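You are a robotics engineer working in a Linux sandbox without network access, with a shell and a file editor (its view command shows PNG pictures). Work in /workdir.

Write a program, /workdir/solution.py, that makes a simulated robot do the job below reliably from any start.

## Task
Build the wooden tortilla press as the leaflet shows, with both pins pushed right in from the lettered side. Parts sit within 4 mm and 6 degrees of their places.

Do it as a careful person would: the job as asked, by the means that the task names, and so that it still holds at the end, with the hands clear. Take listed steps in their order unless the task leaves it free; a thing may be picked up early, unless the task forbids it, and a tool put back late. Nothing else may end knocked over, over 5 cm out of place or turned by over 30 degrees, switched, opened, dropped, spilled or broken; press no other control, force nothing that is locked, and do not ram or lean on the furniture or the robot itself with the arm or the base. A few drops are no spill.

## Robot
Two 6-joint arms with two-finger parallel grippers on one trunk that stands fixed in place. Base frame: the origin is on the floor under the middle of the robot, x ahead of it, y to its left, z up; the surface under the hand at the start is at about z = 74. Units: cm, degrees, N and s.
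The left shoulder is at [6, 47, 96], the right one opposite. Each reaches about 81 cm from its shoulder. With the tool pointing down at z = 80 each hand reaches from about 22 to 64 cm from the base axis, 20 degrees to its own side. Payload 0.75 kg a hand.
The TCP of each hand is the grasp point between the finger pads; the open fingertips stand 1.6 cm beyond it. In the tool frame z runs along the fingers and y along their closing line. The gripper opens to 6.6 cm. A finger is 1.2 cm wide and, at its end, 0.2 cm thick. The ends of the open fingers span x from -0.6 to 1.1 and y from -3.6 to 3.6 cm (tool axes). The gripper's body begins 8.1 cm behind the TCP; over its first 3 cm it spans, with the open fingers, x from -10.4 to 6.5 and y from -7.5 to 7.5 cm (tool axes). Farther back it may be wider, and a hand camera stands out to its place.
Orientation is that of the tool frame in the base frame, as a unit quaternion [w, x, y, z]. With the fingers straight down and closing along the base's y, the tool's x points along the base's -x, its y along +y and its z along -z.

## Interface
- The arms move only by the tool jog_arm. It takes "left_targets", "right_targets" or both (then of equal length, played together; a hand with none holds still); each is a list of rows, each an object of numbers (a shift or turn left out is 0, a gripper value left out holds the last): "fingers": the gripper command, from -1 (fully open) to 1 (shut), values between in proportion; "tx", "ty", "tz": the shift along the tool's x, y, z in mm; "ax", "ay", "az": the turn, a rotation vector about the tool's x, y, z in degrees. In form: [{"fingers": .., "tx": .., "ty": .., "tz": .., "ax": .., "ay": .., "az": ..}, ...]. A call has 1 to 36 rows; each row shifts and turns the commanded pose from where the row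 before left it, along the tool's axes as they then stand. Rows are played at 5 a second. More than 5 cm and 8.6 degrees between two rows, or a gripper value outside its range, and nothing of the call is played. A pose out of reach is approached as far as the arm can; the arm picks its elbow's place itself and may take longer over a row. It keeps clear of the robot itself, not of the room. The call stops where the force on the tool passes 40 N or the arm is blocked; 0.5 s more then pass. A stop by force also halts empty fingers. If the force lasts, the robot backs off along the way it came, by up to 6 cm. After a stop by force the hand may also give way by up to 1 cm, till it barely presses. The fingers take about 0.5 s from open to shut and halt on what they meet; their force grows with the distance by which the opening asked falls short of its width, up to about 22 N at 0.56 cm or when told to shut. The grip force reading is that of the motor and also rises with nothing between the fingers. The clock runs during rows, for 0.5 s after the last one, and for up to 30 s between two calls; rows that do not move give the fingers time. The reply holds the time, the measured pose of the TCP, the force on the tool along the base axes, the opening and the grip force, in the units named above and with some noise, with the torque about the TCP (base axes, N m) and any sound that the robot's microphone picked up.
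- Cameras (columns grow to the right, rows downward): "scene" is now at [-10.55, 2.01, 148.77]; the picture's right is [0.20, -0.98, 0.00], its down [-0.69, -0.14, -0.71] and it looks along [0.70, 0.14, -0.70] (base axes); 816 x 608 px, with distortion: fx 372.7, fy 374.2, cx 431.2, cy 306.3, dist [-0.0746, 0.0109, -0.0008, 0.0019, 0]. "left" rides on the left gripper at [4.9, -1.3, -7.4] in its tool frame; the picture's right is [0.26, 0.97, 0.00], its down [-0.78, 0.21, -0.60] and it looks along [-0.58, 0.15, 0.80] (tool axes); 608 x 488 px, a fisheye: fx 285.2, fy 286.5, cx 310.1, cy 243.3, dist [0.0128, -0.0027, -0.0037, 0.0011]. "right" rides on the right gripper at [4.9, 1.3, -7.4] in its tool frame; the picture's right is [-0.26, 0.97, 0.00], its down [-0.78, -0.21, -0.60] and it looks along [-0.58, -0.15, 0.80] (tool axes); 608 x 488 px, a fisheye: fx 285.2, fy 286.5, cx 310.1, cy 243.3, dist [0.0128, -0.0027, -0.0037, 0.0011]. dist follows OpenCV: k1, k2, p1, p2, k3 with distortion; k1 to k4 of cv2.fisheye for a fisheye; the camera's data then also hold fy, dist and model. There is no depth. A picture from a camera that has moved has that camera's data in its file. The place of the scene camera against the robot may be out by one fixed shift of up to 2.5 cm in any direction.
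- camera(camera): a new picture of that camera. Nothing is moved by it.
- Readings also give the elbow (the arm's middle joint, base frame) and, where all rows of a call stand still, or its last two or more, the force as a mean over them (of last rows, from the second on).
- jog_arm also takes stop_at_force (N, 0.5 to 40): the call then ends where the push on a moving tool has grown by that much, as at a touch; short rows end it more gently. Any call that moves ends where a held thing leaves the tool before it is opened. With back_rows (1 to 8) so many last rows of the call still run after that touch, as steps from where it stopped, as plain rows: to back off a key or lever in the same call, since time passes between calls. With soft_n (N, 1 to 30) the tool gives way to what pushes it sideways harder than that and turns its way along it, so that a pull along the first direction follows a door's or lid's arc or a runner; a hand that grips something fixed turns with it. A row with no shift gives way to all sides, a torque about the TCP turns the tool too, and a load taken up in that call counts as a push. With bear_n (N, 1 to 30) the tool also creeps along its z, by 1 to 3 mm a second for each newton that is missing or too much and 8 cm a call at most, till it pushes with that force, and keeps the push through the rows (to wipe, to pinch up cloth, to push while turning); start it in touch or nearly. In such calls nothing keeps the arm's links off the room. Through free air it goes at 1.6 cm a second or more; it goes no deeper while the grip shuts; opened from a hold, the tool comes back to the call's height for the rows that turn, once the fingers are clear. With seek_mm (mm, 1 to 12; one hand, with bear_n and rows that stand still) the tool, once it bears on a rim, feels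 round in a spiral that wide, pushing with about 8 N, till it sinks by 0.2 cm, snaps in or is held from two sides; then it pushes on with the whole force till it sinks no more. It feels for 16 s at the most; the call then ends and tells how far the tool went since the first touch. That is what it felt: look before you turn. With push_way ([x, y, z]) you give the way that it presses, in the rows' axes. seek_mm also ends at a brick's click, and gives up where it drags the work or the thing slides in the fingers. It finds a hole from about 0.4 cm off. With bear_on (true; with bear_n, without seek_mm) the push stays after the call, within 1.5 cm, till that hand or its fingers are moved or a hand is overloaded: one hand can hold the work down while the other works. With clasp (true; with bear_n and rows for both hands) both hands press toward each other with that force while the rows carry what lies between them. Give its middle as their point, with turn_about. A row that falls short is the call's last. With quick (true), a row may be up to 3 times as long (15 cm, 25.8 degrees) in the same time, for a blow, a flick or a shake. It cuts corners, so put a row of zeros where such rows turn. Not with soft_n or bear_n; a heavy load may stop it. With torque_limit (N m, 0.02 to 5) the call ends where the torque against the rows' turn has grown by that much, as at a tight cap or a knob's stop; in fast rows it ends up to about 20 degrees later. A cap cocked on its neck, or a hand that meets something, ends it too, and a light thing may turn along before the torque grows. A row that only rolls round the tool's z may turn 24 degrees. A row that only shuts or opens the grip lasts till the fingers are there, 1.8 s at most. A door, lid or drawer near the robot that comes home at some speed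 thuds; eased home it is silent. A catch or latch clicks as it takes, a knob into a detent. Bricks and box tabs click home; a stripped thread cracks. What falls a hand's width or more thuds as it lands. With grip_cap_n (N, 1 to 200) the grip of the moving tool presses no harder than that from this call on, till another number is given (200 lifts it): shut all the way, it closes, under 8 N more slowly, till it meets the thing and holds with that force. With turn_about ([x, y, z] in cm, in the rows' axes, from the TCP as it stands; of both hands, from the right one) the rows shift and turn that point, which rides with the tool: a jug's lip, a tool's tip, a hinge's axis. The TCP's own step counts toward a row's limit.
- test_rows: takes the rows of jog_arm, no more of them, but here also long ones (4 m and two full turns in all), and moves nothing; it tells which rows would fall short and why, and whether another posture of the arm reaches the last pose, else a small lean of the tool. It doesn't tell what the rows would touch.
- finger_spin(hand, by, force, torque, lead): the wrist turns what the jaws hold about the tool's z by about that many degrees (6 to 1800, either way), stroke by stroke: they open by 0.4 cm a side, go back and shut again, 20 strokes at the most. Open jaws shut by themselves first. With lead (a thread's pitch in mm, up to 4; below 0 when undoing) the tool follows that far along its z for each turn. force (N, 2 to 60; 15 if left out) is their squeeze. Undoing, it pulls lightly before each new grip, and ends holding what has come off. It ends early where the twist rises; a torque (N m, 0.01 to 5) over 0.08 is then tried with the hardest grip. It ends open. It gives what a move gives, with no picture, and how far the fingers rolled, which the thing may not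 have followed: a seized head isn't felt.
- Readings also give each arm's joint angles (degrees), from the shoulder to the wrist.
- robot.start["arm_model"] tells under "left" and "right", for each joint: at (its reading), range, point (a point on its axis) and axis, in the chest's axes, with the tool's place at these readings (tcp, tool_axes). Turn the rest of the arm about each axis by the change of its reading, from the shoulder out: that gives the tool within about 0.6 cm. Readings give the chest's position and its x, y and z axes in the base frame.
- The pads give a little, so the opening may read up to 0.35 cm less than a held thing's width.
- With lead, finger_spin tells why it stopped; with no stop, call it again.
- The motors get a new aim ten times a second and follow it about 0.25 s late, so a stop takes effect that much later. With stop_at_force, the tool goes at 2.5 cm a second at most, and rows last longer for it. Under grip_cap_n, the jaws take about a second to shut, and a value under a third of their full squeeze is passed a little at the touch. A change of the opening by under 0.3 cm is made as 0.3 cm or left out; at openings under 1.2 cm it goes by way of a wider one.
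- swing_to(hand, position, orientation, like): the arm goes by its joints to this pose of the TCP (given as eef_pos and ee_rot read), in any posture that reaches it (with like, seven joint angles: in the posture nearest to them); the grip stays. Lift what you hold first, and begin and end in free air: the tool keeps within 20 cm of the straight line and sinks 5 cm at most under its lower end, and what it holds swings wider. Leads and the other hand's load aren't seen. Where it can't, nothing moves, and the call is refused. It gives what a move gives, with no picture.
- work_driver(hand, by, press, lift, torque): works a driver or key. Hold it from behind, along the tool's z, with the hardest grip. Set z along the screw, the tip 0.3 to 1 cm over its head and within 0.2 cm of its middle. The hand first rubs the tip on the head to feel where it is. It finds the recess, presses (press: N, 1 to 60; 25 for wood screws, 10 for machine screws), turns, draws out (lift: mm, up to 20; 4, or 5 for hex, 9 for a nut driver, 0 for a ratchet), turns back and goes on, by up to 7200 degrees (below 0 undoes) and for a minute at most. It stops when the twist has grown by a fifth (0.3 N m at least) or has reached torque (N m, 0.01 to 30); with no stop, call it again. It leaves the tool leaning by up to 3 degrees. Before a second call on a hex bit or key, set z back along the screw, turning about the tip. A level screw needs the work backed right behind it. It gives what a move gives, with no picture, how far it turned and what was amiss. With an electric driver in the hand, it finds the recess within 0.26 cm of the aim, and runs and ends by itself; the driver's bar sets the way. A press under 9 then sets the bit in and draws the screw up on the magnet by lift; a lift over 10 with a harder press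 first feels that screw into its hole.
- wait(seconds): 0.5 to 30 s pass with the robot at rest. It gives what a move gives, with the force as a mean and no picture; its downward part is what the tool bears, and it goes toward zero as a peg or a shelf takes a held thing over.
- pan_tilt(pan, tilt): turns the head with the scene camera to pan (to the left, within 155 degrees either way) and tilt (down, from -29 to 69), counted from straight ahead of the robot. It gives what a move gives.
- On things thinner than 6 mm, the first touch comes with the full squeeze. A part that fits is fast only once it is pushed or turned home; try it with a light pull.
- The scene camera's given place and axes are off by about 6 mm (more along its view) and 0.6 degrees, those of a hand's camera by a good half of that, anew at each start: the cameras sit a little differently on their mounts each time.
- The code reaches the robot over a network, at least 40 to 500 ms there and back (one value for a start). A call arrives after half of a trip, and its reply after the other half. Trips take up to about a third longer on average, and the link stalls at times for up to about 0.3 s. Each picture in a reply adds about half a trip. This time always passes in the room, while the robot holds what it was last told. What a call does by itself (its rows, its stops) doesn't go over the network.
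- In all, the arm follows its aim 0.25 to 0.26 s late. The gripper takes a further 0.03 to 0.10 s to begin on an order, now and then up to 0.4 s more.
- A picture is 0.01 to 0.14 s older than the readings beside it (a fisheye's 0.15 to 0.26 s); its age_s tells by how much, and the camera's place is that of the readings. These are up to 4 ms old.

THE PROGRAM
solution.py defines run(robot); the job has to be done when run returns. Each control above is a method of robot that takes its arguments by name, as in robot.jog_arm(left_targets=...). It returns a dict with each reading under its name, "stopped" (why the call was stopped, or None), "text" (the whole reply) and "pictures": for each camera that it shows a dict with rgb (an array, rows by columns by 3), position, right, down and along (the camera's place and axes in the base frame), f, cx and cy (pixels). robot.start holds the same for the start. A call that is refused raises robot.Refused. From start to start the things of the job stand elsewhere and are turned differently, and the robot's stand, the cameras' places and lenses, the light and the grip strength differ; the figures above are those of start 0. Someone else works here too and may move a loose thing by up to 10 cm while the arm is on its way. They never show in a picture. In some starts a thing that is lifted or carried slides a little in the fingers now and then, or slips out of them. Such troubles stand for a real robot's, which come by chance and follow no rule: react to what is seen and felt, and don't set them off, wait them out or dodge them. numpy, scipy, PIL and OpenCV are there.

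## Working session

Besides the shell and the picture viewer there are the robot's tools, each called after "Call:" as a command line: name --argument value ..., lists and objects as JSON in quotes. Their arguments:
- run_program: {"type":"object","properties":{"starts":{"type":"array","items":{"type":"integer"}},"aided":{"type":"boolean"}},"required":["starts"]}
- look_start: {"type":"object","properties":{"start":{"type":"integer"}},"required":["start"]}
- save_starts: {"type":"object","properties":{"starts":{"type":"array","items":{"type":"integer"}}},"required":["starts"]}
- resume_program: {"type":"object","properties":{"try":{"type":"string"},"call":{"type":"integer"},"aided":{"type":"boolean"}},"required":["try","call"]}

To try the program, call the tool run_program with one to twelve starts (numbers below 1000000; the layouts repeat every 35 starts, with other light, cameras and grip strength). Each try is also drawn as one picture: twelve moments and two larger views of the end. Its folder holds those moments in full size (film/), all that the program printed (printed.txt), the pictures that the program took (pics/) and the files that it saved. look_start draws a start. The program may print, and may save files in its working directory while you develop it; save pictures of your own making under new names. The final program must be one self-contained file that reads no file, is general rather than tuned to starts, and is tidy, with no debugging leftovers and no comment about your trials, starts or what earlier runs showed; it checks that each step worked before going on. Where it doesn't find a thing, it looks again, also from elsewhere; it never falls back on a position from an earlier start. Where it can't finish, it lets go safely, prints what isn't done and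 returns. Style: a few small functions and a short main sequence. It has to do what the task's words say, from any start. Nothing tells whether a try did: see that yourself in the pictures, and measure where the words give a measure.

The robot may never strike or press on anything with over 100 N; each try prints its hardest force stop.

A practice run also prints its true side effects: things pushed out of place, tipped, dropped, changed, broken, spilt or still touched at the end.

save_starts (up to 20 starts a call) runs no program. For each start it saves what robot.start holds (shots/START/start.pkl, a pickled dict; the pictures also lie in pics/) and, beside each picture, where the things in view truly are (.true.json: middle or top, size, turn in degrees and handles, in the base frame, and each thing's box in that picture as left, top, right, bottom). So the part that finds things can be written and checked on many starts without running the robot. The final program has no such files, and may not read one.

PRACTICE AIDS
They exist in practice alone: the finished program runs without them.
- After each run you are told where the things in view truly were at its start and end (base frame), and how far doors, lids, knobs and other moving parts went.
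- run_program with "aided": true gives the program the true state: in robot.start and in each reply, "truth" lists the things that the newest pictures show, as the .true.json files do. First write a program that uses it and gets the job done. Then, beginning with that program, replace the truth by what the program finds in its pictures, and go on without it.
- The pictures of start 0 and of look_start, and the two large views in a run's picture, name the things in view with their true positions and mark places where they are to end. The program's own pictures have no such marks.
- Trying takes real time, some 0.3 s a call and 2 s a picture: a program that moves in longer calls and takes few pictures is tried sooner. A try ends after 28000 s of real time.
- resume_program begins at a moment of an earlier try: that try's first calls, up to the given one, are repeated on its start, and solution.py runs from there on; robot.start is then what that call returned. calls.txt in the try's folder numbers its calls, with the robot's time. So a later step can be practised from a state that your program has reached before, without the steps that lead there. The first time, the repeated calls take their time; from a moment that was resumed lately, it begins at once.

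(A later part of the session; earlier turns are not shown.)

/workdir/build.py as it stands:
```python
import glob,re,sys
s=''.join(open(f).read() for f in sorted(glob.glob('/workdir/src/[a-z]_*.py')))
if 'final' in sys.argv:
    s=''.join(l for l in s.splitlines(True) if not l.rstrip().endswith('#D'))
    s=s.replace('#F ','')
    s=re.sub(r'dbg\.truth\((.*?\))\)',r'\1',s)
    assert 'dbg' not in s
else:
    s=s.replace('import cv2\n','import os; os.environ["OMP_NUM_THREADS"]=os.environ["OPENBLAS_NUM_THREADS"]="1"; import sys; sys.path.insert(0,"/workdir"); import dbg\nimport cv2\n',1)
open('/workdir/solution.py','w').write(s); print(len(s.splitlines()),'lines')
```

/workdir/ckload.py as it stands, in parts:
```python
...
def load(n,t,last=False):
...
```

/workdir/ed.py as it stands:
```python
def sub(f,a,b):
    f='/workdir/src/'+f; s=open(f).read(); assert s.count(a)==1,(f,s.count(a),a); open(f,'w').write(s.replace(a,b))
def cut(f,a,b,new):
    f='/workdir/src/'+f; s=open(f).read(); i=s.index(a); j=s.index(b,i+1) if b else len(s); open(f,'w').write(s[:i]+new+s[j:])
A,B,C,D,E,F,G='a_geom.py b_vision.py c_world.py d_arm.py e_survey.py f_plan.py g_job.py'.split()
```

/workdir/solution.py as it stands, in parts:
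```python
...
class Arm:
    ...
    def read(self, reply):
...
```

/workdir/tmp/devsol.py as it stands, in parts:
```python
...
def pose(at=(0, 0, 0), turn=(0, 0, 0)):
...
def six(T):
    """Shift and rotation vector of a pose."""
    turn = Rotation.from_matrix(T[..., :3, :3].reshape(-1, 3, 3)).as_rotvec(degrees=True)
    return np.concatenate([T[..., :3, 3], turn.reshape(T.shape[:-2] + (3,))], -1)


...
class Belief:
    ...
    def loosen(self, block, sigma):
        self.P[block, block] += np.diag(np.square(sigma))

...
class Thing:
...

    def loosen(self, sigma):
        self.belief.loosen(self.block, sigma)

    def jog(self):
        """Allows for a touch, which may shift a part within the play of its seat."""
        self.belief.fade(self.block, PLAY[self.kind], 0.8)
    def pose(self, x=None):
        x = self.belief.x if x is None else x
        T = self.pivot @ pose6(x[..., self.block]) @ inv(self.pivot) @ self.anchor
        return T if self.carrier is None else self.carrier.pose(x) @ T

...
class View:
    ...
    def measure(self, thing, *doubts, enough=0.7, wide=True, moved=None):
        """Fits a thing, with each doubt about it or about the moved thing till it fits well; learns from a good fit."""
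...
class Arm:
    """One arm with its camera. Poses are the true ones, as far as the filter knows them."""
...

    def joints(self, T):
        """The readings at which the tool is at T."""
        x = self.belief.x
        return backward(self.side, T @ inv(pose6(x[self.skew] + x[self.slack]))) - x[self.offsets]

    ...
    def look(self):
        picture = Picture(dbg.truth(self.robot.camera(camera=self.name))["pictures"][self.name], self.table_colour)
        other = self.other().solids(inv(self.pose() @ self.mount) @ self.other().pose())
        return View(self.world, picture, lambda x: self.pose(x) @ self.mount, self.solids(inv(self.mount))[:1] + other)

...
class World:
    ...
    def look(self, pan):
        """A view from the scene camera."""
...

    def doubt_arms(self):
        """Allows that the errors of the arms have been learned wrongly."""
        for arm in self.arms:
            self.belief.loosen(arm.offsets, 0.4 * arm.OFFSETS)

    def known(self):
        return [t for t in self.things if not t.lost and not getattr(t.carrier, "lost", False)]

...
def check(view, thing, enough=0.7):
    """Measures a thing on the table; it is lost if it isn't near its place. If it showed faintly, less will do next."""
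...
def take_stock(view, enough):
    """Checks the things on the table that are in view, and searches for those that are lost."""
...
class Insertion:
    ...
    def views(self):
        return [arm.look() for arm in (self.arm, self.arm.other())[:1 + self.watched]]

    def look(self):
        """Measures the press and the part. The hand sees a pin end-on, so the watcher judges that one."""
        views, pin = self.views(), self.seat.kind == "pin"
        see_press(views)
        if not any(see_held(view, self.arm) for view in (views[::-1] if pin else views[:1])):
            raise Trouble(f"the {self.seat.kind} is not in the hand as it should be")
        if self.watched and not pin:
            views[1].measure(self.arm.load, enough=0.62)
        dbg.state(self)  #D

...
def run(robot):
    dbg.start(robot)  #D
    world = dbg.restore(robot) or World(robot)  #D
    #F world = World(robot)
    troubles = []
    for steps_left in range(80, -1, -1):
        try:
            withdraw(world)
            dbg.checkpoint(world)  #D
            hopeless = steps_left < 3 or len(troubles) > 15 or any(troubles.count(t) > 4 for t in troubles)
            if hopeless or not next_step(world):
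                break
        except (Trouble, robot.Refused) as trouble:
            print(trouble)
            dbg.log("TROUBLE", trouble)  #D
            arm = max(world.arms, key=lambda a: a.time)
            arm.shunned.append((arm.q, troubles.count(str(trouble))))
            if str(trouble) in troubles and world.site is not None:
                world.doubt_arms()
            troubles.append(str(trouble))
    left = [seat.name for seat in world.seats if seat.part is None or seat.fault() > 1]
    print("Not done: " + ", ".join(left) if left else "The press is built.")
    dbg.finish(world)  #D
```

```bash
cd /workdir && python3 - <<'EOF'
from ed import *
sub(G,'''            if str(trouble) in troubles and world.site is not None:
                world.doubt_arms()
''','')
cut(E,'    def doubt_arms(self):','    def known(self):','')
sub(D,'''    def joints(self, T):
''','''    def loosen(self, sigma):
        self.belief.loosen(self.offsets, sigma)

    def joints(self, T):
''')
sub(G,'''        if self.watched and not pin:
            views[1].measure(self.arm.load, enough=0.62)
''','''        if self.watched and not pin and not views[1].measure(self.arm.load, enough=0.62):
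            views[1].measure(self.arm.load, Arm.OFFSETS, enough=0.62, moved=self.arm)
''')
sub(G,'''        """Measures the press and the part. The hand sees a pin end-on, so the watcher judges that one."""
''','''        """Measures the press and the part. The hand sees a pin end-on, so the watcher judges that one.

        If the watcher misses a bar that the hand sees in its place, the arm is not where it is thought to be.
        """
''')
EOF
python3 build.py && cp solution.py tmp/devsol.py && python3 build.py final && diff tmp/final_046.py solution.py
cat > t93.py <<'EOF'
import os; os.environ["OMP_NUM_THREADS"]=os.environ["OPENBLAS_NUM_THREADS"]="1"
import sys,pickle,json,glob,cv2,numpy as np
import solution as S
np.set_printoptions(precision=2,suppress=True)
st=pickle.load(open('shots/249/start.pkl','rb'))
def pic(f):
    d=json.load(open(f[:-4]+'.json')); d['rgb']=cv2.imread(f)[...,::-1].copy(); return d
class R:
    start=st; cur=None
    def camera(s,camera): return dict(pictures={camera:s.cur})
    def pan_tilt(s,**k): pass
for run in sorted(glob.glob('runs/%s_*'%sys.argv[1])):
    fs=sorted(glob.glob(run+'/pics/*_scene.png'))[1:3]; r=R(); w=S.World(r)
    r.cur=pic(fs[0]); S.take_stock(w.look(0),0.8); place=w.base.pose()
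    r.cur=pic(fs[1]); S.check(w.look(0),w.base); print(run,[f[-13:-10] for f in fs],w.base.lost,S.six(np.linalg.inv(place)@w.base.pose()),flush=True)
EOF
(timeout 400 python3 t93.py 045 > tmp/r1.txt 2>&1 &) ; timeout 400 python3 t93.py 046 > tmp/r2.txt 2>&1; sleep 6; cat tmp/r1.txt tmp/r2.txt
```

```text
1962 lines
1923 lines
586a587
>     OFFSETS = np.array([1, 0.8, 0.85, 2.4, 1.7, 2.2])
592c593
<         self.offsets = self.belief.block([1, 0.8, 0.85, 2.4, 1.7, 2.2])
---
>         self.offsets = self.belief.block(self.OFFSETS)
621a623,625
>     def loosen(self, sigma):
>         self.belief.loosen(self.offsets, sigma)
> 
1468c1472
< def get_bearings(world):
---
> def calibrate(world):
1474a1479,1494
>     withdraw(world)
> 
> 
> def get_bearings(world):
>     """Calibrates the arms. What that teaches is kept only if the head then sees that the base has stayed put."""
>     belief, place = world.belief, world.base.pose()
>     before = belief.x.copy(), belief.P.copy()
>     try:
>         calibrate(world)
>     finally:
>         learned, (belief.x, belief.P) = (belief.x, belief.P), before
>     check(world.look(0), world.base)
>     shift = six(inv(place) @ world.base.pose())
>     if world.base.lost or norm(shift[:3]) > 0.4 or norm(shift[3:]) > 2:
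>         raise Trouble("the base has been moved")
>     belief.x, belief.P = learned
1565c1585
<     """Slides a thing that the hand holds through these poses; False if it doesn't follow."""
---
>     """Slides a held thing through these poses, which may tilt it a little; False if it doesn't follow."""
1567c1587
<     thing.settle(flat(arm.pose() @ inv(grasp)), lying(0.4, 4), pivot=(*arm.pose()[:2, 3], TABLE))
---
>     thing.settle(flat(arm.pose() @ inv(grasp)), (0.4, 0.4, 0.2, 0.7, 0.7, 4), pivot=(*arm.pose()[:2, 3], TABLE))
1568a1589
>     thing.settle(flat(thing.pose()), lying(0.5, 2))
1584d1604
<     thing.settle(flat(thing.pose()), lying(0.5, 2))
1709c1729,1732
<         """Measures the press and the part. The hand sees a pin end-on, so the watcher judges that one."""
---
>         """Measures the press and the part. The hand sees a pin end-on, so the watcher judges that one.
> 
>         If the watcher misses a bar that the hand sees in its place, the arm is not where it is thought to be.
>         """
1714,1715c1737,1738
<         if self.watched and not pin:
<             views[1].measure(self.arm.load, enough=0.62)
---
>         if self.watched and not pin and not views[1].measure(self.arm.load, enough=0.62):
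>             views[1].measure(self.arm.load, Arm.OFFSETS, enough=0.62, moved=self.arm)
runs/045_start234 ['008', '039'] False [-0.   -0.03 -0.    0.    0.   -0.01]
runs/045_start235 ['007', '038'] False [ 0.01  0.03 -0.   -0.    0.    0.01]
runs/045_start236 ['008', '038'] False [ 0.03 -0.    0.    0.    0.   -0.02]
runs/045_start237 ['008', '040'] False [ 0.02  0.09 -0.   -0.    0.    0.05]
runs/045_start238 ['008', '039'] False [ 0.02  0.05 -0.   -0.    0.    0.03]
runs/045_start239 ['008', '034'] True [ 0. -0.  0. -0. -0.  0.]
runs/045_start240 ['008', '037'] False [-0.01  0.02  0.   -0.    0.   -0.02]
runs/045_start241 ['008', '042'] False [-0.    0.03  0.   -0.   -0.   -0.02]
runs/045_start242 ['008', '038'] False [ 0.02 -0.02  0.    0.    0.    0.03]
runs/045_start243 ['008', '038'] False [ 0.04  0.01 -0.    0.    0.   -0.05]
runs/045_start244 ['007', '037'] False [ 0.02  0.05 -0.   -0.    0.    0.02]
runs/046_start246 ['008', '038'] False [-0.02  0.01 -0.   -0.   -0.   -0.01]
runs/046_start247 ['008', '038'] False [-0.04  0.02 -0.   -0.   -0.    0.1 ]
runs/046_start248 ['008', '037'] False [ 0.01  0.01  0.   -0.    0.    0.01]
runs/046_start249 ['007', '037'] False [-4.56 -3.9  -0.   -0.    0.01  1.49]
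runs/046_start250 ['008', '064'] False [-0.    0.01 -0.    0.   -0.    0.  ]
runs/046_start251 ['008', '037'] False [ 0.05 -0.01 -0.    0.    0.   -0.01]
runs/046_start252 ['008', '053'] False [ 0.01 -0.02  0.    0.    0.    0.03]
runs/046_start253 ['008', '037'] False [-0.07  0.   -0.   -0.   -0.01  0.04]
runs/046_start254 ['007', '036'] False [-0.01 -0.01 -0.    0.   -0.    0.03]
runs/046_start255 ['008', '037'] False [ 0.07  0.01 -0.   -0.    0.   -0.01]
runs/046_start256 ['008', '037'] False [ 0.02 -0.01  0.    0.    0.    0.01]
runs/046_start257 ['008', '042'] False [ 0.03 -0.03  0.    0.    0.   -0.  ]
```

```bash
cd /workdir && md5sum solution.py tmp/final_046.py && wc -l solution.py && awk 'length>120' solution.py | wc -l && grep -n "dbg\|truth\|open(" solution.py | head; python3 -c "import ast;ast.parse(open('solution.py').read())"; diff tmp/final_046.py solution.py
```

```text
59d93606f13eed2f0d3ed57fb9e3befe  solution.py
b184ba867c833462b0b4615933517b63  tmp/final_046.py
1923 solution.py
0
586a587
>     OFFSETS = np.array([1, 0.8, 0.85, 2.4, 1.7, 2.2])
592c593
<         self.offsets = self.belief.block([1, 0.8, 0.85, 2.4, 1.7, 2.2])
---
>         self.offsets = self.belief.block(self.OFFSETS)
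621a623,625
>     def loosen(self, sigma):
>         self.belief.loosen(self.offsets, sigma)
> 
1468c1472
< def get_bearings(world):
---
> def calibrate(world):
1474a1479,1494
>     withdraw(world)
> 
> 
> def get_bearings(world):
>     """Calibrates the arms. What that teaches is kept only if the head then sees that the base has stayed put."""
>     belief, place = world.belief, world.base.pose()
>     before = belief.x.copy(), belief.P.copy()
>     try:
>         calibrate(world)
>     finally:
>         learned, (belief.x, belief.P) = (belief.x, belief.P), before
>     check(world.look(0), world.base)
>     shift = six(inv(place) @ world.base.pose())
>     if world.base.lost or norm(shift[:3]) > 0.4 or norm(shift[3:]) > 2:
>         raise Trouble("the base has been moved")
>     belief.x, belief.P = learned
1565c1585
<     """Slides a thing that the hand holds through these poses; False if it doesn't follow."""
---
>     """Slides a held thing through these poses, which may tilt it a little; False if it doesn't follow."""
1567c1587
<     thing.settle(flat(arm.pose() @ inv(grasp)), lying(0.4, 4), pivot=(*arm.pose()[:2, 3], TABLE))
---
>     thing.settle(flat(arm.pose() @ inv(grasp)), (0.4, 0.4, 0.2, 0.7, 0.7, 4), pivot=(*arm.pose()[:2, 3], TABLE))
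1568a1589
>     thing.settle(flat(thing.pose()), lying(0.5, 2))
1584d1604
<     thing.settle(flat(thing.pose()), lying(0.5, 2))
1709c1729,1732
<         """Measures the press and the part. The hand sees a pin end-on, so the watcher judges that one."""
---
>         """Measures the press and the part. The hand sees a pin end-on, so the watcher judges that one.
> 
>         If the watcher misses a bar that the hand sees in its place, the arm is not where it is thought to be.
>         """
1714,1715c1737,1738
<         if self.watched and not pin:
<             views[1].measure(self.arm.load, enough=0.62)
---
>         if self.watched and not pin and not views[1].measure(self.arm.load, enough=0.62):
>             views[1].measure(self.arm.load, Arm.OFFSETS, enough=0.62, moved=self.arm)
```

Call:
run_program --starts '[258,259,260,261,262,263,264,265,266,267,268,269]'

```text
start 258: the program ran to its end; ended at 932 s after 568 calls; force stops 0; side effects: none; picture: runs/049_start258/film.png
truly, at the start (base frame, cm): wooden press base middle [45.3, -2.8, 75.4], turned 96.0 degrees; short wooden post middle [37.7, 30.4, 77.6], turned 53.0 degrees; short wooden post middle [36.8, 20.4, 77.6], turned -144.0 degrees; tall wooden post middle [37.6, -22.7, 79.0], turned -18.0 degrees; tall wooden post middle [58.1, -26.9, 79.0], turned -159.0 degrees; wooden press plate middle [53.8, 26.4, 76.6], turned 20.0 degrees; wooden press lever middle [76.4, -37.4, 75.3], turned 146.0 degrees; wooden pin middle [46.6, -35.3, 76.2], turned -113.0 degrees; wooden pin middle [44.1, -41.2, 76.2], turned -113.0 degrees; pin rest middle [45.5, -38.4, 75.0], turned -113.0 degrees
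truly, at the end (base frame, cm): wooden press base middle [40.7, -1.0, 75.4], turned -86.0 degrees; short wooden post middle [43.3, 9.1, 78.8], turned 93.0 degrees; short wooden post middle [37.0, 8.7, 78.8], turned 93.0 degrees; tall wooden post middle [44.6, -10.6, 80.3], turned -86.0 degrees; tall wooden post middle [38.2, -11.0, 80.2], turned -86.0 degrees; wooden press plate middle [40.8, 0.9, 79.4], turned -87.0 degrees; wooden press lever middle [40.7, 0.6, 83.3], turned -85.0 degrees; wooden pin middle [39.6, 8.9, 80.4], turned -86.0 degrees; wooden pin middle [40.7, -10.8, 83.3], turned -86.0 degrees; pin rest middle [45.4, -38.4, 75.0], turned -113.0 degrees
The press is built.

start 259: the program ran to its end; ended at 974 s after 569 calls; force stops 0; side effects: none; picture: runs/049_start259/film.png
truly, at the start (base frame, cm): wooden press base middle [40.0, 20.6, 75.4], turned -106.0 degrees; short wooden post middle [25.3, 42.6, 77.6], turned 118.0 degrees; short wooden post middle [57.8, 26.9, 77.6], turned -115.0 degrees; tall wooden post middle [25.1, 22.3, 79.0], turned 176.0 degrees; tall wooden post middle [33.8, -3.8, 79.0], turned -167.0 degrees; wooden press plate middle [50.4, 55.1, 76.6], turned 168.0 degrees; wooden press lever middle [57.1, 9.4, 75.3], turned -88.0 degrees; wooden pin middle [46.9, -6.0, 76.2], turned -72.0 degrees; wooden pin middle [48.9, -12.1, 76.2], turned -72.0 degrees; pin rest middle [48.1, -9.0, 75.0], turned -72.0 degrees; tortilla press leaflet middle [75.9, 27.2, 87.3], turned -95.0 degrees
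truly, at the end (base frame, cm): wooden press base middle [37.9, 14.5, 75.4], turned -90.0 degrees; short wooden post middle [34.9, 24.3, 78.8], turned 90.0 degrees; short wooden post middle [41.1, 24.3, 78.8], turned 90.0 degrees; tall wooden post middle [41.2, 4.7, 80.3], turned -90.0 degrees; tall wooden post middle [34.7, 4.6, 80.2], turned 90.0 degrees; wooden press plate middle [38.0, 16.2, 79.4], turned -90.0 degrees; wooden press lever middle [38.1, 16.0, 83.3], turned -89.0 degrees; wooden pin middle [37.4, 24.4, 80.4], turned -90.0 degrees; wooden pin middle [37.3, 4.6, 83.3], turned -90.0 degrees; husk tamale middle [33.0, -63.8, 76.8], turned -90.0 degrees; husk tamale middle [33.0, -71.6, 76.8], turned -90.0 degrees; husk tamale middle [47.8, -67.7, 76.8], turned -90.0 degrees; husk tamale middle [33.0, -79.4, 76.8], turned -90.0 degrees; tamale board middle [40.5, -75.5, 74.6], turned -90.0 degrees; husk tamale middle [47.8, -75.5, 76.8], turned -90.0 degrees; husk tamale middle [33.0, -87.2, 76.8], turned -90.0 degrees
The press is built.

start 260: the program ran to its end; ended at 1352 s after 701 calls; force stops 0; side effects: none; picture: runs/049_start260/film.png
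truly, at the start (base frame, cm): wooden press base middle [52.0, 12.2, 75.4], turned 155.0 degrees; short wooden post middle [43.9, 30.9, 77.6], turned -72.0 degrees; short wooden post middle [35.8, 40.6, 77.6], turned -178.0 degrees; tall wooden post middle [38.0, -24.6, 79.0], turned -133.0 degrees; tall wooden post middle [32.4, -18.1, 79.0], turned 152.0 degrees; wooden press plate middle [51.9, 48.1, 76.6], turned -15.0 degrees; wooden press lever middle [46.7, -7.1, 75.3], turned -2.0 degrees; wooden pin middle [52.1, -15.6, 76.2], turned -110.0 degrees; wooden pin middle [50.0, -21.6, 76.2], turned -110.0 degrees; pin rest middle [51.2, -18.7, 75.0], turned -110.0 degrees; tortilla press leaflet middle [77.9, 0.9, 87.3], turned -90.0 degrees
truly, at the end (base frame, cm): wooden press base middle [43.5, 7.4, 75.4], turned -81.0 degrees; short wooden post middle [38.8, 16.5, 78.8], turned 99.0 degrees; short wooden post middle [45.0, 17.6, 78.8], turned 99.0 degrees; tall wooden post middle [48.4, -1.8, 80.3], turned 99.0 degrees; tall wooden post middle [42.0, -2.9, 80.2], turned 99.0 degrees; wooden press plate middle [43.2, 9.0, 79.4], turned -81.0 degrees; wooden press lever middle [43.2, 8.9, 83.3], turned -79.0 degrees; wooden pin middle [44.4, -2.4, 83.3], turned -80.0 degrees; wooden pin middle [41.3, 16.9, 80.4], turned -81.0 degrees; husk tamale middle [38.0, -78.8, 76.8], turned -90.0 degrees; husk tamale middle [38.0, -86.6, 76.8], turned -90.0 degrees
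the tall post slid in the fingers
the tall post slid in the fingers
tall post 1 sticks
The press is built.

start 261: the program ran to its end; ended at 1127 s after 663 calls; force stops 0; side effects: none; picture: runs/049_start261/film.png
truly, at the start (base frame, cm): wooden press base middle [35.2, 1.9, 75.4], turned -82.0 degrees; short wooden post middle [39.8, 38.2, 77.6], turned 149.0 degrees; short wooden post middle [47.6, 20.1, 77.6], turned 95.0 degrees; tall wooden post middle [57.7, 0.9, 79.0], turned -88.0 degrees; tall wooden post middle [48.6, -12.1, 79.0], turned -8.0 degrees; wooden press plate middle [55.7, 47.4, 76.6], turned -112.0 degrees; wooden press lever middle [68.1, -32.9, 75.3], turned 96.0 degrees; wooden pin middle [48.3, -19.7, 76.2], turned -108.0 degrees; wooden pin middle [46.3, -25.8, 76.2], turned -108.0 degrees; pin rest middle [47.4, -22.9, 75.0], turned -108.0 degrees
truly, at the end (base frame, cm): wooden press base middle [42.5, 4.6, 75.4], turned -80.0 degrees; short wooden post middle [43.8, 14.9, 78.8], turned 100.0 degrees; short wooden post middle [37.7, 13.7, 78.8], turned 100.0 degrees; tall wooden post middle [41.2, -5.6, 80.2], turned 100.0 degrees; tall wooden post middle [47.5, -4.4, 80.3], turned 101.0 degrees; wooden press plate middle [42.3, 6.3, 79.4], turned -80.0 degrees; wooden press lever middle [42.2, 6.2, 83.3], turned -78.0 degrees; wooden pin middle [43.7, -5.2, 83.3], turned -80.0 degrees; wooden pin middle [40.1, 14.2, 80.4], turned -80.0 degrees; husk tamale middle [38.0, -78.8, 76.8], turned -90.0 degrees; husk tamale middle [38.0, -86.6, 76.8], turned -90.0 degrees
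The press is built.

start 262: the program ran to its end; ended at 1037 s after 571 calls; force stops 0; side effects: none; picture: runs/049_start262/film.png
truly, at the start (base frame, cm): wooden press base middle [55.4, 4.1, 75.4], turned -32.0 degrees; short wooden post middle [35.8, 2.5, 77.6], turned 25.0 degrees; short wooden post middle [44.2, 30.1, 77.6], turned -180.0 degrees; tall wooden post middle [38.0, -20.3, 79.0], turned -33.0 degrees; tall wooden post middle [52.1, -19.4, 79.0], turned 3.0 degrees; wooden press plate middle [60.7, 31.1, 76.6], turned 4.0 degrees; wooden press lever middle [66.0, -38.4, 75.3], turned 97.0 degrees; wooden pin middle [45.9, -34.8, 76.2], turned -84.0 degrees; wooden pin middle [46.6, -41.2, 76.2], turned -84.0 degrees; pin rest middle [46.4, -38.1, 75.0], turned -84.0 degrees
truly, at the end (base frame, cm): wooden press base middle [41.0, 2.0, 75.4], turned -77.0 degrees; short wooden post middle [35.8, 10.9, 78.8], turned -77.0 degrees; short wooden post middle [41.9, 12.4, 78.8], turned 103.0 degrees; tall wooden post middle [40.1, -8.3, 80.2], turned 103.0 degrees; tall wooden post middle [46.4, -7.0, 80.3], turned 103.0 degrees; wooden press plate middle [40.7, 3.7, 79.4], turned -77.0 degrees; wooden press lever middle [40.7, 3.5, 83.3], turned -76.0 degrees; wooden pin middle [38.3, 11.5, 80.4], turned -77.0 degrees; wooden pin middle [42.5, -7.8, 83.3], turned -77.0 degrees; pin rest middle [46.4, -38.1, 75.0], turned -84.0 degrees
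The press is built.

start 263: the program ran to its end; ended at 1008 s after 646 calls; force stops 0; side effects: none; picture: runs/049_start263/film.png
truly, at the start (base frame, cm): wooden press base middle [54.3, 7.8, 75.4], turned 170.0 degrees; short wooden post middle [42.1, 23.7, 77.6], turned 178.0 degrees; short wooden post middle [59.1, 49.1, 77.6], turned 135.0 degrees; tall wooden post middle [41.6, -7.7, 79.0], turned -69.0 degrees; tall wooden post middle [58.9, -8.3, 79.0], turned 45.0 degrees; wooden press plate middle [68.7, 33.6, 76.6], turned 179.0 degrees; wooden press lever middle [65.2, -34.9, 75.3], turned -170.0 degrees; wooden pin middle [51.0, -17.2, 76.2], turned -89.0 degrees; wooden pin middle [51.1, -23.6, 76.2], turned -89.0 degrees; pin rest middle [51.2, -20.5, 75.0], turned -89.0 degrees
truly, at the end (base frame, cm): wooden press base middle [40.5, 6.3, 75.4], turned -87.0 degrees; short wooden post middle [43.1, 16.3, 78.8], turned 93.0 degrees; short wooden post middle [36.9, 15.9, 78.8], turned -87.0 degrees; tall wooden post middle [44.4, -3.3, 80.3], turned 93.0 degrees; tall wooden post middle [38.0, -3.7, 80.2], turned 93.0 degrees; wooden press plate middle [40.5, 8.0, 79.4], turned -87.0 degrees; wooden press lever middle [40.4, 7.9, 83.3], turned -85.0 degrees; wooden pin middle [40.5, -3.6, 83.3], turned -86.0 degrees; wooden pin middle [39.4, 16.1, 80.4], turned -87.0 degrees; husk tamale middle [48.0, -78.8, 76.8], turned -90.0 degrees
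The press is built.

start 264: the program ran to its end; ended at 1221 s after 728 calls; force stops 0; side effects: none; picture: runs/049_start264/film.png
truly, at the start (base frame, cm): wooden press base middle [49.6, -3.7, 75.4], turned -97.0 degrees; short wooden post middle [41.3, 21.4, 77.6], turned 135.0 degrees; short wooden post middle [49.1, 19.1, 77.6], turned -23.0 degrees; tall wooden post middle [34.6, -1.7, 79.0], turned 171.0 degrees; tall wooden post middle [33.3, -12.7, 79.0], turned -24.0 degrees; wooden press plate middle [45.8, 39.3, 76.6], turned 93.0 degrees; wooden press lever middle [70.3, -22.4, 75.3], turned 103.0 degrees; wooden pin middle [48.3, -22.1, 76.2], turned -67.0 degrees; wooden pin middle [50.8, -28.0, 76.2], turned -67.0 degrees; pin rest middle [49.7, -25.1, 75.0], turned -67.0 degrees
truly, at the end (base frame, cm): wooden press base middle [44.9, 5.1, 75.4], turned -67.0 degrees; short wooden post middle [44.0, 15.4, 78.8], turned 113.0 degrees; short wooden post middle [38.2, 12.9, 78.8], turned 113.0 degrees; tall wooden post middle [51.8, -2.7, 80.3], turned -67.0 degrees; tall wooden post middle [45.8, -5.2, 80.2], turned -67.0 degrees; wooden press plate middle [44.2, 6.6, 79.4], turned -68.0 degrees; wooden press lever middle [44.3, 6.4, 83.3], turned -65.0 degrees; wooden pin middle [40.5, 13.9, 80.4], turned -67.0 degrees; wooden pin middle [48.1, -4.2, 83.3], turned -67.0 degrees; husk tamale middle [38.0, -83.8, 76.8], turned -90.0 degrees
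The press is built.

start 265: the program ran to its end; ended at 1187 s after 618 calls; force stops 0; side effects: none; picture: runs/049_start265/film.png
truly, at the start (base frame, cm): wooden press base middle [47.4, 6.2, 75.4], turned -3.0 degrees; short wooden post middle [31.0, 3.4, 77.6], turned 68.0 degrees; short wooden post middle [30.5, 23.4, 77.6], turned -24.0 degrees; tall wooden post middle [58.4, -16.8, 79.0], turned -50.0 degrees; tall wooden post middle [57.3, -7.7, 79.0], turned -86.0 degrees; wooden press plate middle [46.5, 38.6, 76.6], turned 23.0 degrees; wooden press lever middle [48.3, -34.4, 75.3], turned 6.0 degrees; wooden pin middle [46.6, -13.7, 76.2], turned -89.0 degrees; wooden pin middle [46.8, -20.1, 76.2], turned -89.0 degrees; pin rest middle [46.9, -17.0, 75.0], turned -89.0 degrees
truly, at the end (base frame, cm): wooden press base middle [41.3, 7.9, 75.4], turned -79.0 degrees; short wooden post middle [36.3, 16.9, 78.8], turned -79.0 degrees; short wooden post middle [42.4, 18.2, 78.8], turned -79.0 degrees; tall wooden post middle [40.1, -2.3, 80.2], turned 101.0 degrees; tall wooden post middle [46.5, -1.0, 80.3], turned -78.0 degrees; wooden press plate middle [41.0, 9.6, 79.4], turned -79.0 degrees; wooden press lever middle [40.8, 9.4, 83.3], turned -76.0 degrees; wooden pin middle [42.6, -1.8, 83.3], turned -78.0 degrees; wooden pin middle [38.8, 17.4, 80.4], turned -79.0 degrees; husk tamale middle [38.0, -78.8, 76.8], turned -90.0 degrees; husk tamale middle [38.0, -86.6, 76.8], turned -90.0 degrees
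The press is built.

start 266: the program ran to its end; ended at 1012 s after 601 calls; force stops 0; side effects: none; picture: runs/049_start266/film.png
truly, at the start (base frame, cm): wooden press base middle [46.3, 5.9, 75.4], turned 32.0 degrees; short wooden post middle [65.1, 13.4, 77.6], turned 127.0 degrees; short wooden post middle [44.7, 28.8, 77.6], turned -80.0 degrees; tall wooden post middle [41.0, -12.2, 79.0], turned -134.0 degrees; tall wooden post middle [59.5, -13.5, 79.0], turned 81.0 degrees; wooden press plate middle [62.1, 36.0, 76.6], turned -165.0 degrees; wooden press lever middle [68.1, -19.7, 75.3], turned 97.0 degrees; wooden pin middle [42.5, -21.1, 76.2], turned -100.0 degrees; wooden pin middle [41.4, -27.4, 76.2], turned -100.0 degrees; pin rest middle [42.1, -24.4, 75.0], turned -100.0 degrees
truly, at the end (base frame, cm): wooden press base middle [40.1, 4.0, 75.4], turned -89.0 degrees; short wooden post middle [36.8, 13.8, 78.8], turned -89.0 degrees; short wooden post middle [43.1, 13.9, 78.8], turned 90.0 degrees; tall wooden post middle [43.6, -5.8, 80.3], turned -89.0 degrees; tall wooden post middle [37.1, -5.9, 80.2], turned 91.0 degrees; wooden press plate middle [40.1, 5.8, 79.4], turned -90.0 degrees; wooden press lever middle [40.2, 5.5, 83.3], turned -88.0 degrees; wooden pin middle [39.4, 13.9, 80.5], turned -89.0 degrees; wooden pin middle [39.6, -5.9, 83.3], turned -89.0 degrees; husk tamale middle [43.0, -83.8, 76.8], turned -90.0 degrees; pin rest middle [42.1, -24.4, 75.0], turned -100.0 degrees
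The press is built.

start 267: the program ran to its end; ended at 1046 s after 637 calls; force stops 0; side effects: none; picture: runs/049_start267/film.png
truly, at the start (base frame, cm): wooden press base middle [45.1, 8.9, 75.4], turned 177.0 degrees; short wooden post middle [51.8, 23.3, 77.6], turned -25.0 degrees; short wooden post middle [30.8, 26.2, 77.6], turned -128.0 degrees; tall wooden post middle [47.5, -7.6, 79.0], turned -142.0 degrees; tall wooden post middle [59.9, -18.2, 79.0], turned 179.0 degrees; wooden press plate middle [62.1, 38.4, 76.6], turned -157.0 degrees; wooden press lever middle [58.6, -39.6, 75.3], turned -3.0 degrees; wooden pin middle [50.7, -22.9, 76.2], turned -97.0 degrees; wooden pin middle [49.9, -29.2, 76.2], turned -97.0 degrees; pin rest middle [50.4, -26.1, 75.0], turned -97.0 degrees
truly, at the end (base frame, cm): wooden press base middle [43.7, 1.7, 75.4], turned -101.0 degrees; short wooden post middle [42.6, 11.9, 78.8], turned -101.0 degrees; short wooden post middle [48.8, 10.7, 78.9], turned -101.0 degrees; tall wooden post middle [45.0, -8.6, 80.3], turned 79.0 degrees; tall wooden post middle [38.7, -7.3, 80.2], turned -101.0 degrees; wooden press plate middle [44.3, 3.4, 79.4], turned -101.0 degrees; wooden press lever middle [44.0, 3.3, 83.3], turned -100.0 degrees; wooden pin middle [45.0, 11.4, 80.5], turned -101.0 degrees; wooden pin middle [41.2, -7.8, 83.3], turned -101.0 degrees; husk tamale middle [38.0, -83.8, 76.8], turned -90.0 degrees
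The press is built.

start 268: the program ran to its end; ended at 1058 s after 625 calls; force stops 0; side effects: none; picture: runs/049_start268/film.png
truly, at the start (base frame, cm): wooden press base middle [54.3, -3.2, 75.4], turned -89.0 degrees; short wooden post middle [40.4, 16.5, 77.6], turned 15.0 degrees; short wooden post middle [30.3, 34.9, 77.6], turned -78.0 degrees; tall wooden post middle [35.9, -3.8, 79.0], turned 135.0 degrees; tall wooden post middle [33.1, 3.7, 79.0], turned 38.0 degrees; wooden press plate middle [46.6, 35.8, 76.6], turned -24.0 degrees; wooden press lever middle [60.5, -36.9, 75.3], turned -85.0 degrees; wooden pin middle [37.5, -22.0, 76.2], turned -54.0 degrees; wooden pin middle [41.3, -27.1, 76.2], turned -54.0 degrees; pin rest middle [39.5, -24.5, 75.0], turned -54.0 degrees
truly, at the end (base frame, cm): wooden press base middle [40.0, 3.5, 75.4], turned -89.0 degrees; short wooden post middle [36.7, 13.3, 78.8], turned -89.0 degrees; short wooden post middle [43.1, 13.5, 78.9], turned -89.0 degrees; tall wooden post middle [37.0, -6.4, 80.2], turned 91.0 degrees; tall wooden post middle [43.5, -6.3, 80.3], turned -89.0 degrees; wooden press plate middle [40.1, 5.3, 79.4], turned -89.0 degrees; wooden press lever middle [39.9, 5.0, 83.3], turned -87.0 degrees; wooden pin middle [39.2, 13.4, 80.5], turned -88.0 degrees; wooden pin middle [39.5, -6.3, 83.3], turned -89.0 degrees; pin rest middle [39.5, -24.5, 75.0], turned -54.0 degrees; husk tamale middle [38.0, -88.8, 76.8], turned -90.0 degrees
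The press is built.

start 269: the program ran to its end; ended at 1225 s after 765 calls; force stops 0; side effects: none; picture: runs/049_start269/film.png
truly, at the start (base frame, cm): wooden press base middle [41.0, -3.5, 75.4], turned 86.0 degrees; short wooden post middle [52.1, 17.9, 77.6], turned 156.0 degrees; short wooden post middle [60.3, 10.2, 77.6], turned -166.0 degrees; tall wooden post middle [49.9, -38.2, 79.0], turned 176.0 degrees; tall wooden post middle [58.9, -7.4, 79.0], turned -50.0 degrees; wooden press plate middle [51.4, 34.5, 76.6], turned -134.0 degrees; wooden press lever middle [71.8, -26.7, 75.3], turned -60.0 degrees; wooden pin middle [50.1, -22.4, 76.2], turned -79.0 degrees; wooden pin middle [51.3, -28.7, 76.2], turned -79.0 degrees; pin rest middle [50.9, -25.6, 75.0], turned -79.0 degrees
truly, at the end (base frame, cm): wooden press base middle [45.2, 7.5, 75.4], turned -65.0 degrees; short wooden post middle [43.9, 17.8, 78.8], turned 115.0 degrees; short wooden post middle [38.2, 15.1, 78.8], turned -65.0 degrees; tall wooden post middle [52.2, 0.0, 80.3], turned -65.0 degrees; tall wooden post middle [46.4, -2.7, 80.2], turned -65.0 degrees; wooden press plate middle [44.4, 9.0, 79.4], turned -66.0 degrees; wooden press lever middle [44.3, 8.9, 83.3], turned -63.0 degrees; wooden pin middle [40.5, 16.2, 80.4], turned -65.0 degrees; wooden pin middle [48.6, -1.7, 83.3], turned -65.0 degrees; husk tamale middle [43.0, -83.8, 76.8], turned -90.0 degrees
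The press is built.
```

```bash
cd /workdir && cp solution.py tmp/final_049.py && cp -r src src_049 && cat chk.py && ls runs/049_start260 && ls tmp/*.txt | tail
```

```text
import sys,numpy as np
# line: start | base x y yaw | short x y z yaw ×2 | tall ×2 | plate | lever | pin ×2
NOM={'s':[(-9.8,3.15,78.85),(-9.8,-3.15,78.85)],'t':[(9.8,3.15,80.25),(9.8,-3.15,80.25)],'P':[(-1.7,0,79.4)],'L':[(-1.55,0,83.3)],'p':[(-9.8,-0.6,80.5),(9.8,-0.6,83.3)]}
for line in open(sys.argv[1]):
    n,b,*parts=line.split('|'); bx,by,yaw=map(float,b.split()); parts=[list(map(float,p.split())) for p in parts]
    best=None
    for a in yaw+np.linspace(-.5,.5,11):   # the base's turn is printed to a whole degree
        c,s=np.cos(np.radians(a)),np.sin(np.radians(a)); d=[]
        for k,(x,y,z,_) in zip('ssttPLpp',parts):
            p=np.array([c*(x-bx)+s*(y-by),-s*(x-bx)+c*(y-by),z]); d.append(min(np.linalg.norm(p-q) for q in NOM[k]))
        if abs(a-yaw)<1e-6: mid=d
        best=d if best is None else np.maximum(best,d)
    print(n,np.round(mid,2),'max %.2f'%max(mid),'worst case %.2f'%best.max(),'turn',max(abs((p[3]-yaw+90)%180-90) for p in parts))
calls.txt
film
film.png
pics
printed.txt
solution.py
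tmp/e045.txt
tmp/log.txt
tmp/n1.txt
tmp/n2.txt
tmp/p1.txt
tmp/p2.txt
tmp/r1.txt
tmp/r2.txt
tmp/t22_all.txt
tmp/t22_rand.txt
```

View /workdir/runs/049_start260/film.png

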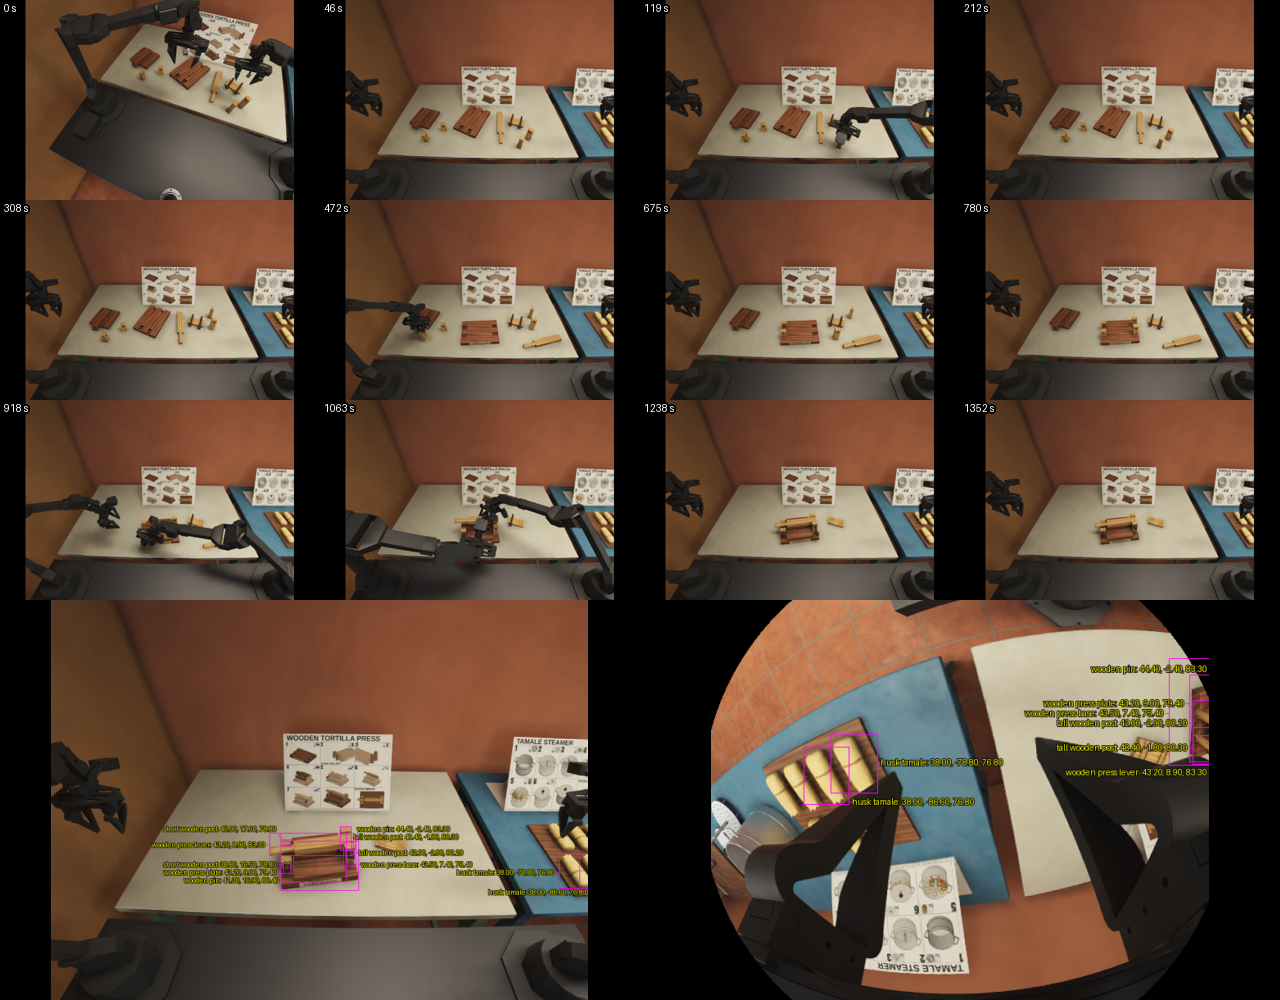

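```bash
cd /workdir && cat > tmp/e049.txt <<'E'
258|40.7 -1.0 -86|43.3 9.1 78.8 93|37.0 8.7 78.8 93|44.6 -10.6 80.3 -86|38.2 -11.0 80.2 -86|40.8 0.9 79.4 -87|40.7 0.6 83.3 -85|39.6 8.9 80.4 -86|40.7 -10.8 83.3 -86
259|37.9 14.5 -90|34.9 24.3 78.8 90|41.1 24.3 78.8 90|41.2 4.7 80.3 -90|34.7 4.6 80.2 90|38.0 16.2 79.4 -90|38.1 16.0 83.3 -89|37.4 24.4 80.4 -90|37.3 4.6 83.3 -90
260|43.5 7.4 -81|38.8 16.5 78.8 99|45.0 17.6 78.8 99|48.4 -1.8 80.3 99|42.0 -2.9 80.2 99|43.2 9.0 79.4 -81|43.2 8.9 83.3 -79|44.4 -2.4 83.3 -80|41.3 16.9 80.4 -81
261|42.5 4.6 -80|43.8 14.9 78.8 100|37.7 13.7 78.8 100|41.2 -5.6 80.2 100|47.5 -4.4 80.3 101|42.3 6.3 79.4 -80|42.2 6.2 83.3 -78|43.7 -5.2 83.3 -80|40.1 14.2 80.4 -80
262|41.0 2.0 -77|35.8 10.9 78.8 -77|41.9 12.4 78.8 103|40.1 -8.3 80.2 103|46.4 -7.0 80.3 103|40.7 3.7 79.4 -77|40.7 3.5 83.3 -76|38.3 11.5 80.4 -77|42.5 -7.8 83.3 -77
263|40.5 6.3 -87|43.1 16.3 78.8 93|36.9 15.9 78.8 -87|44.4 -3.3 80.3 93|38.0 -3.7 80.2 93|40.5 8.0 79.4 -87|40.4 7.9 83.3 -85|40.5 -3.6 83.3 -86|39.4 16.1 80.4 -87
264|44.9 5.1 -67|44.0 15.4 78.8 113|38.2 12.9 78.8 113|51.8 -2.7 80.3 -67|45.8 -5.2 80.2 -67|44.2 6.6 79.4 -68|44.3 6.4 83.3 -65|40.5 13.9 80.4 -67|48.1 -4.2 83.3 -67
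265|41.3 7.9 -79|36.3 16.9 78.8 -79|42.4 18.2 78.8 -79|40.1 -2.3 80.2 101|46.5 -1.0 80.3 -78|41.0 9.6 79.4 -79|40.8 9.4 83.3 -76|42.6 -1.8 83.3 -78|38.8 17.4 80.4 -79
266|40.1 4.0 -89|36.8 13.8 78.8 -89|43.1 13.9 78.8 90|43.6 -5.8 80.3 -89|37.1 -5.9 80.2 91|40.1 5.8 79.4 -90|40.2 5.5 83.3 -88|39.4 13.9 80.5 -89|39.6 -5.9 83.3 -89
267|43.7 1.7 -101|42.6 11.9 78.8 -101|48.8 10.7 78.9 -101|45.0 -8.6 80.3 79|38.7 -7.3 80.2 -101|44.3 3.4 79.4 -101|44.0 3.3 83.3 -100|45.0 11.4 80.5 -101|41.2 -7.8 83.3 -101
268|40.0 3.5 -89|36.7 13.3 78.8 -89|43.1 13.5 78.9 -89|37.0 -6.4 80.2 91|43.5 -6.3 80.3 -89|40.1 5.3 79.4 -89|39.9 5.0 83.3 -87|39.2 13.4 80.5 -88|39.5 -6.3 83.3 -89
269|45.2 7.5 -65|43.9 17.8 78.8 115|38.2 15.1 78.8 -65|52.2 0.0 80.3 -65|46.4 -2.7 80.2 -65|44.4 9.0 79.4 -66|44.3 8.9 83.3 -63|40.5 16.2 80.4 -65|48.6 -1.7 83.3 -65
E
python3 chk.py tmp/e049.txt; grep -il "left the tool\|thud\|dropped" runs/049_start*/calls.txt runs/049_start*/printed.txt; for d in runs/049_start*; do echo $d $(grep -ci "left the tool" $d/calls.txt) $(grep -ci "thud" $d/calls.txt); done; head -c 600 runs/049_start260/calls.txt
```

```text
258 [0.18 0.2  0.1  0.06 0.3  0.12 0.27 0.09] max 0.30 worst case 0.34 turn 1.0
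259 [0.16 0.07 0.16 0.12 0.1  0.21 0.17 0.1 ] max 0.21 worst case 0.24 turn 1.0
260 [0.11 0.1  0.26 0.16 0.09 0.07 0.05 0.15] max 0.26 worst case 0.34 turn 2.0
261 [0.15 0.05 0.11 0.23 0.1  0.08 0.1  0.16] max 0.23 worst case 0.32 turn 2.0
262 [0.11 0.16 0.07 0.21 0.09 0.05 0.16 0.17] max 0.21 worst case 0.24 turn 1.0
263 [0.08 0.08 0.25 0.15 0.09 0.06 0.12 0.11] max 0.25 worst case 0.33 turn 2.0
264 [0.08 0.06 0.18 0.08 0.07 0.13 0.1  0.09] max 0.18 worst case 0.25 turn 2.0
265 [0.07 0.15 0.06 0.27 0.04 0.21 0.04 0.11] max 0.27 worst case 0.36 turn 3.0
266 [0.08 0.07 0.19 0.07 0.1  0.14 0.13 0.12] max 0.19 worst case 0.27 turn 1.0
267 [0.13 0.15 0.12 0.07 0.28 0.08 0.04 0.04] max 0.28 worst case 0.29 turn 1.0
268 [0.08 0.2  0.07 0.19 0.16 0.09 0.12 0.07] max 0.20 worst case 0.27 turn 2.0
269 [0.1  0.07 0.07 0.1  0.09 0.24 0.12 0.21] max 0.24 worst case 0.29 turn 2.0
runs/049_start258 0 0
runs/049_start259 0 0
runs/049_start260 0 0
runs/049_start261 0 0
runs/049_start262 0 0
runs/049_start263 0 0
runs/049_start264 0 0
runs/049_start265 0 0
runs/049_start266 0 0
runs/049_start267 0 0
runs/049_start268 0 0
runs/049_start269 0 0
1 4.5 s jog_arm
2 5.4 s swing_to
3 9.6 s jog_arm
4 10.6 s swing_to
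5 12.0 s pan_tilt
6 12.2 s camera
7 22.5 s jog_arm
8 27.4 s jog_arm
9 27.7 s camera
10 29.6 s jog_arm
11 35.2 s jog_arm
12 35.5 s camera
13 37.2 s jog_arm
14 40.3 s jog_arm
15 40.6 s camera
16 45.5 s jog_arm
17 46.8 s jog_arm
18 53.0 s jog_arm
19 53.2 s camera
20 54.8 s jog_arm
21 57.4 s jog_arm
22 57.6 s camera
23 59.1 s jog_arm
24 62.2 s jog_arm
25 62.5 s camera
26 68.5 s jog_arm
27 69.7 s pan_tilt
28 69.9 s camera
29 71.4 s pan_tilt
30 71.6 s camera
31 94.7 s jog_arm
32 101.2 s jog_arm
33 101.5 s camera
34 103.7 s jog_arm
35
```

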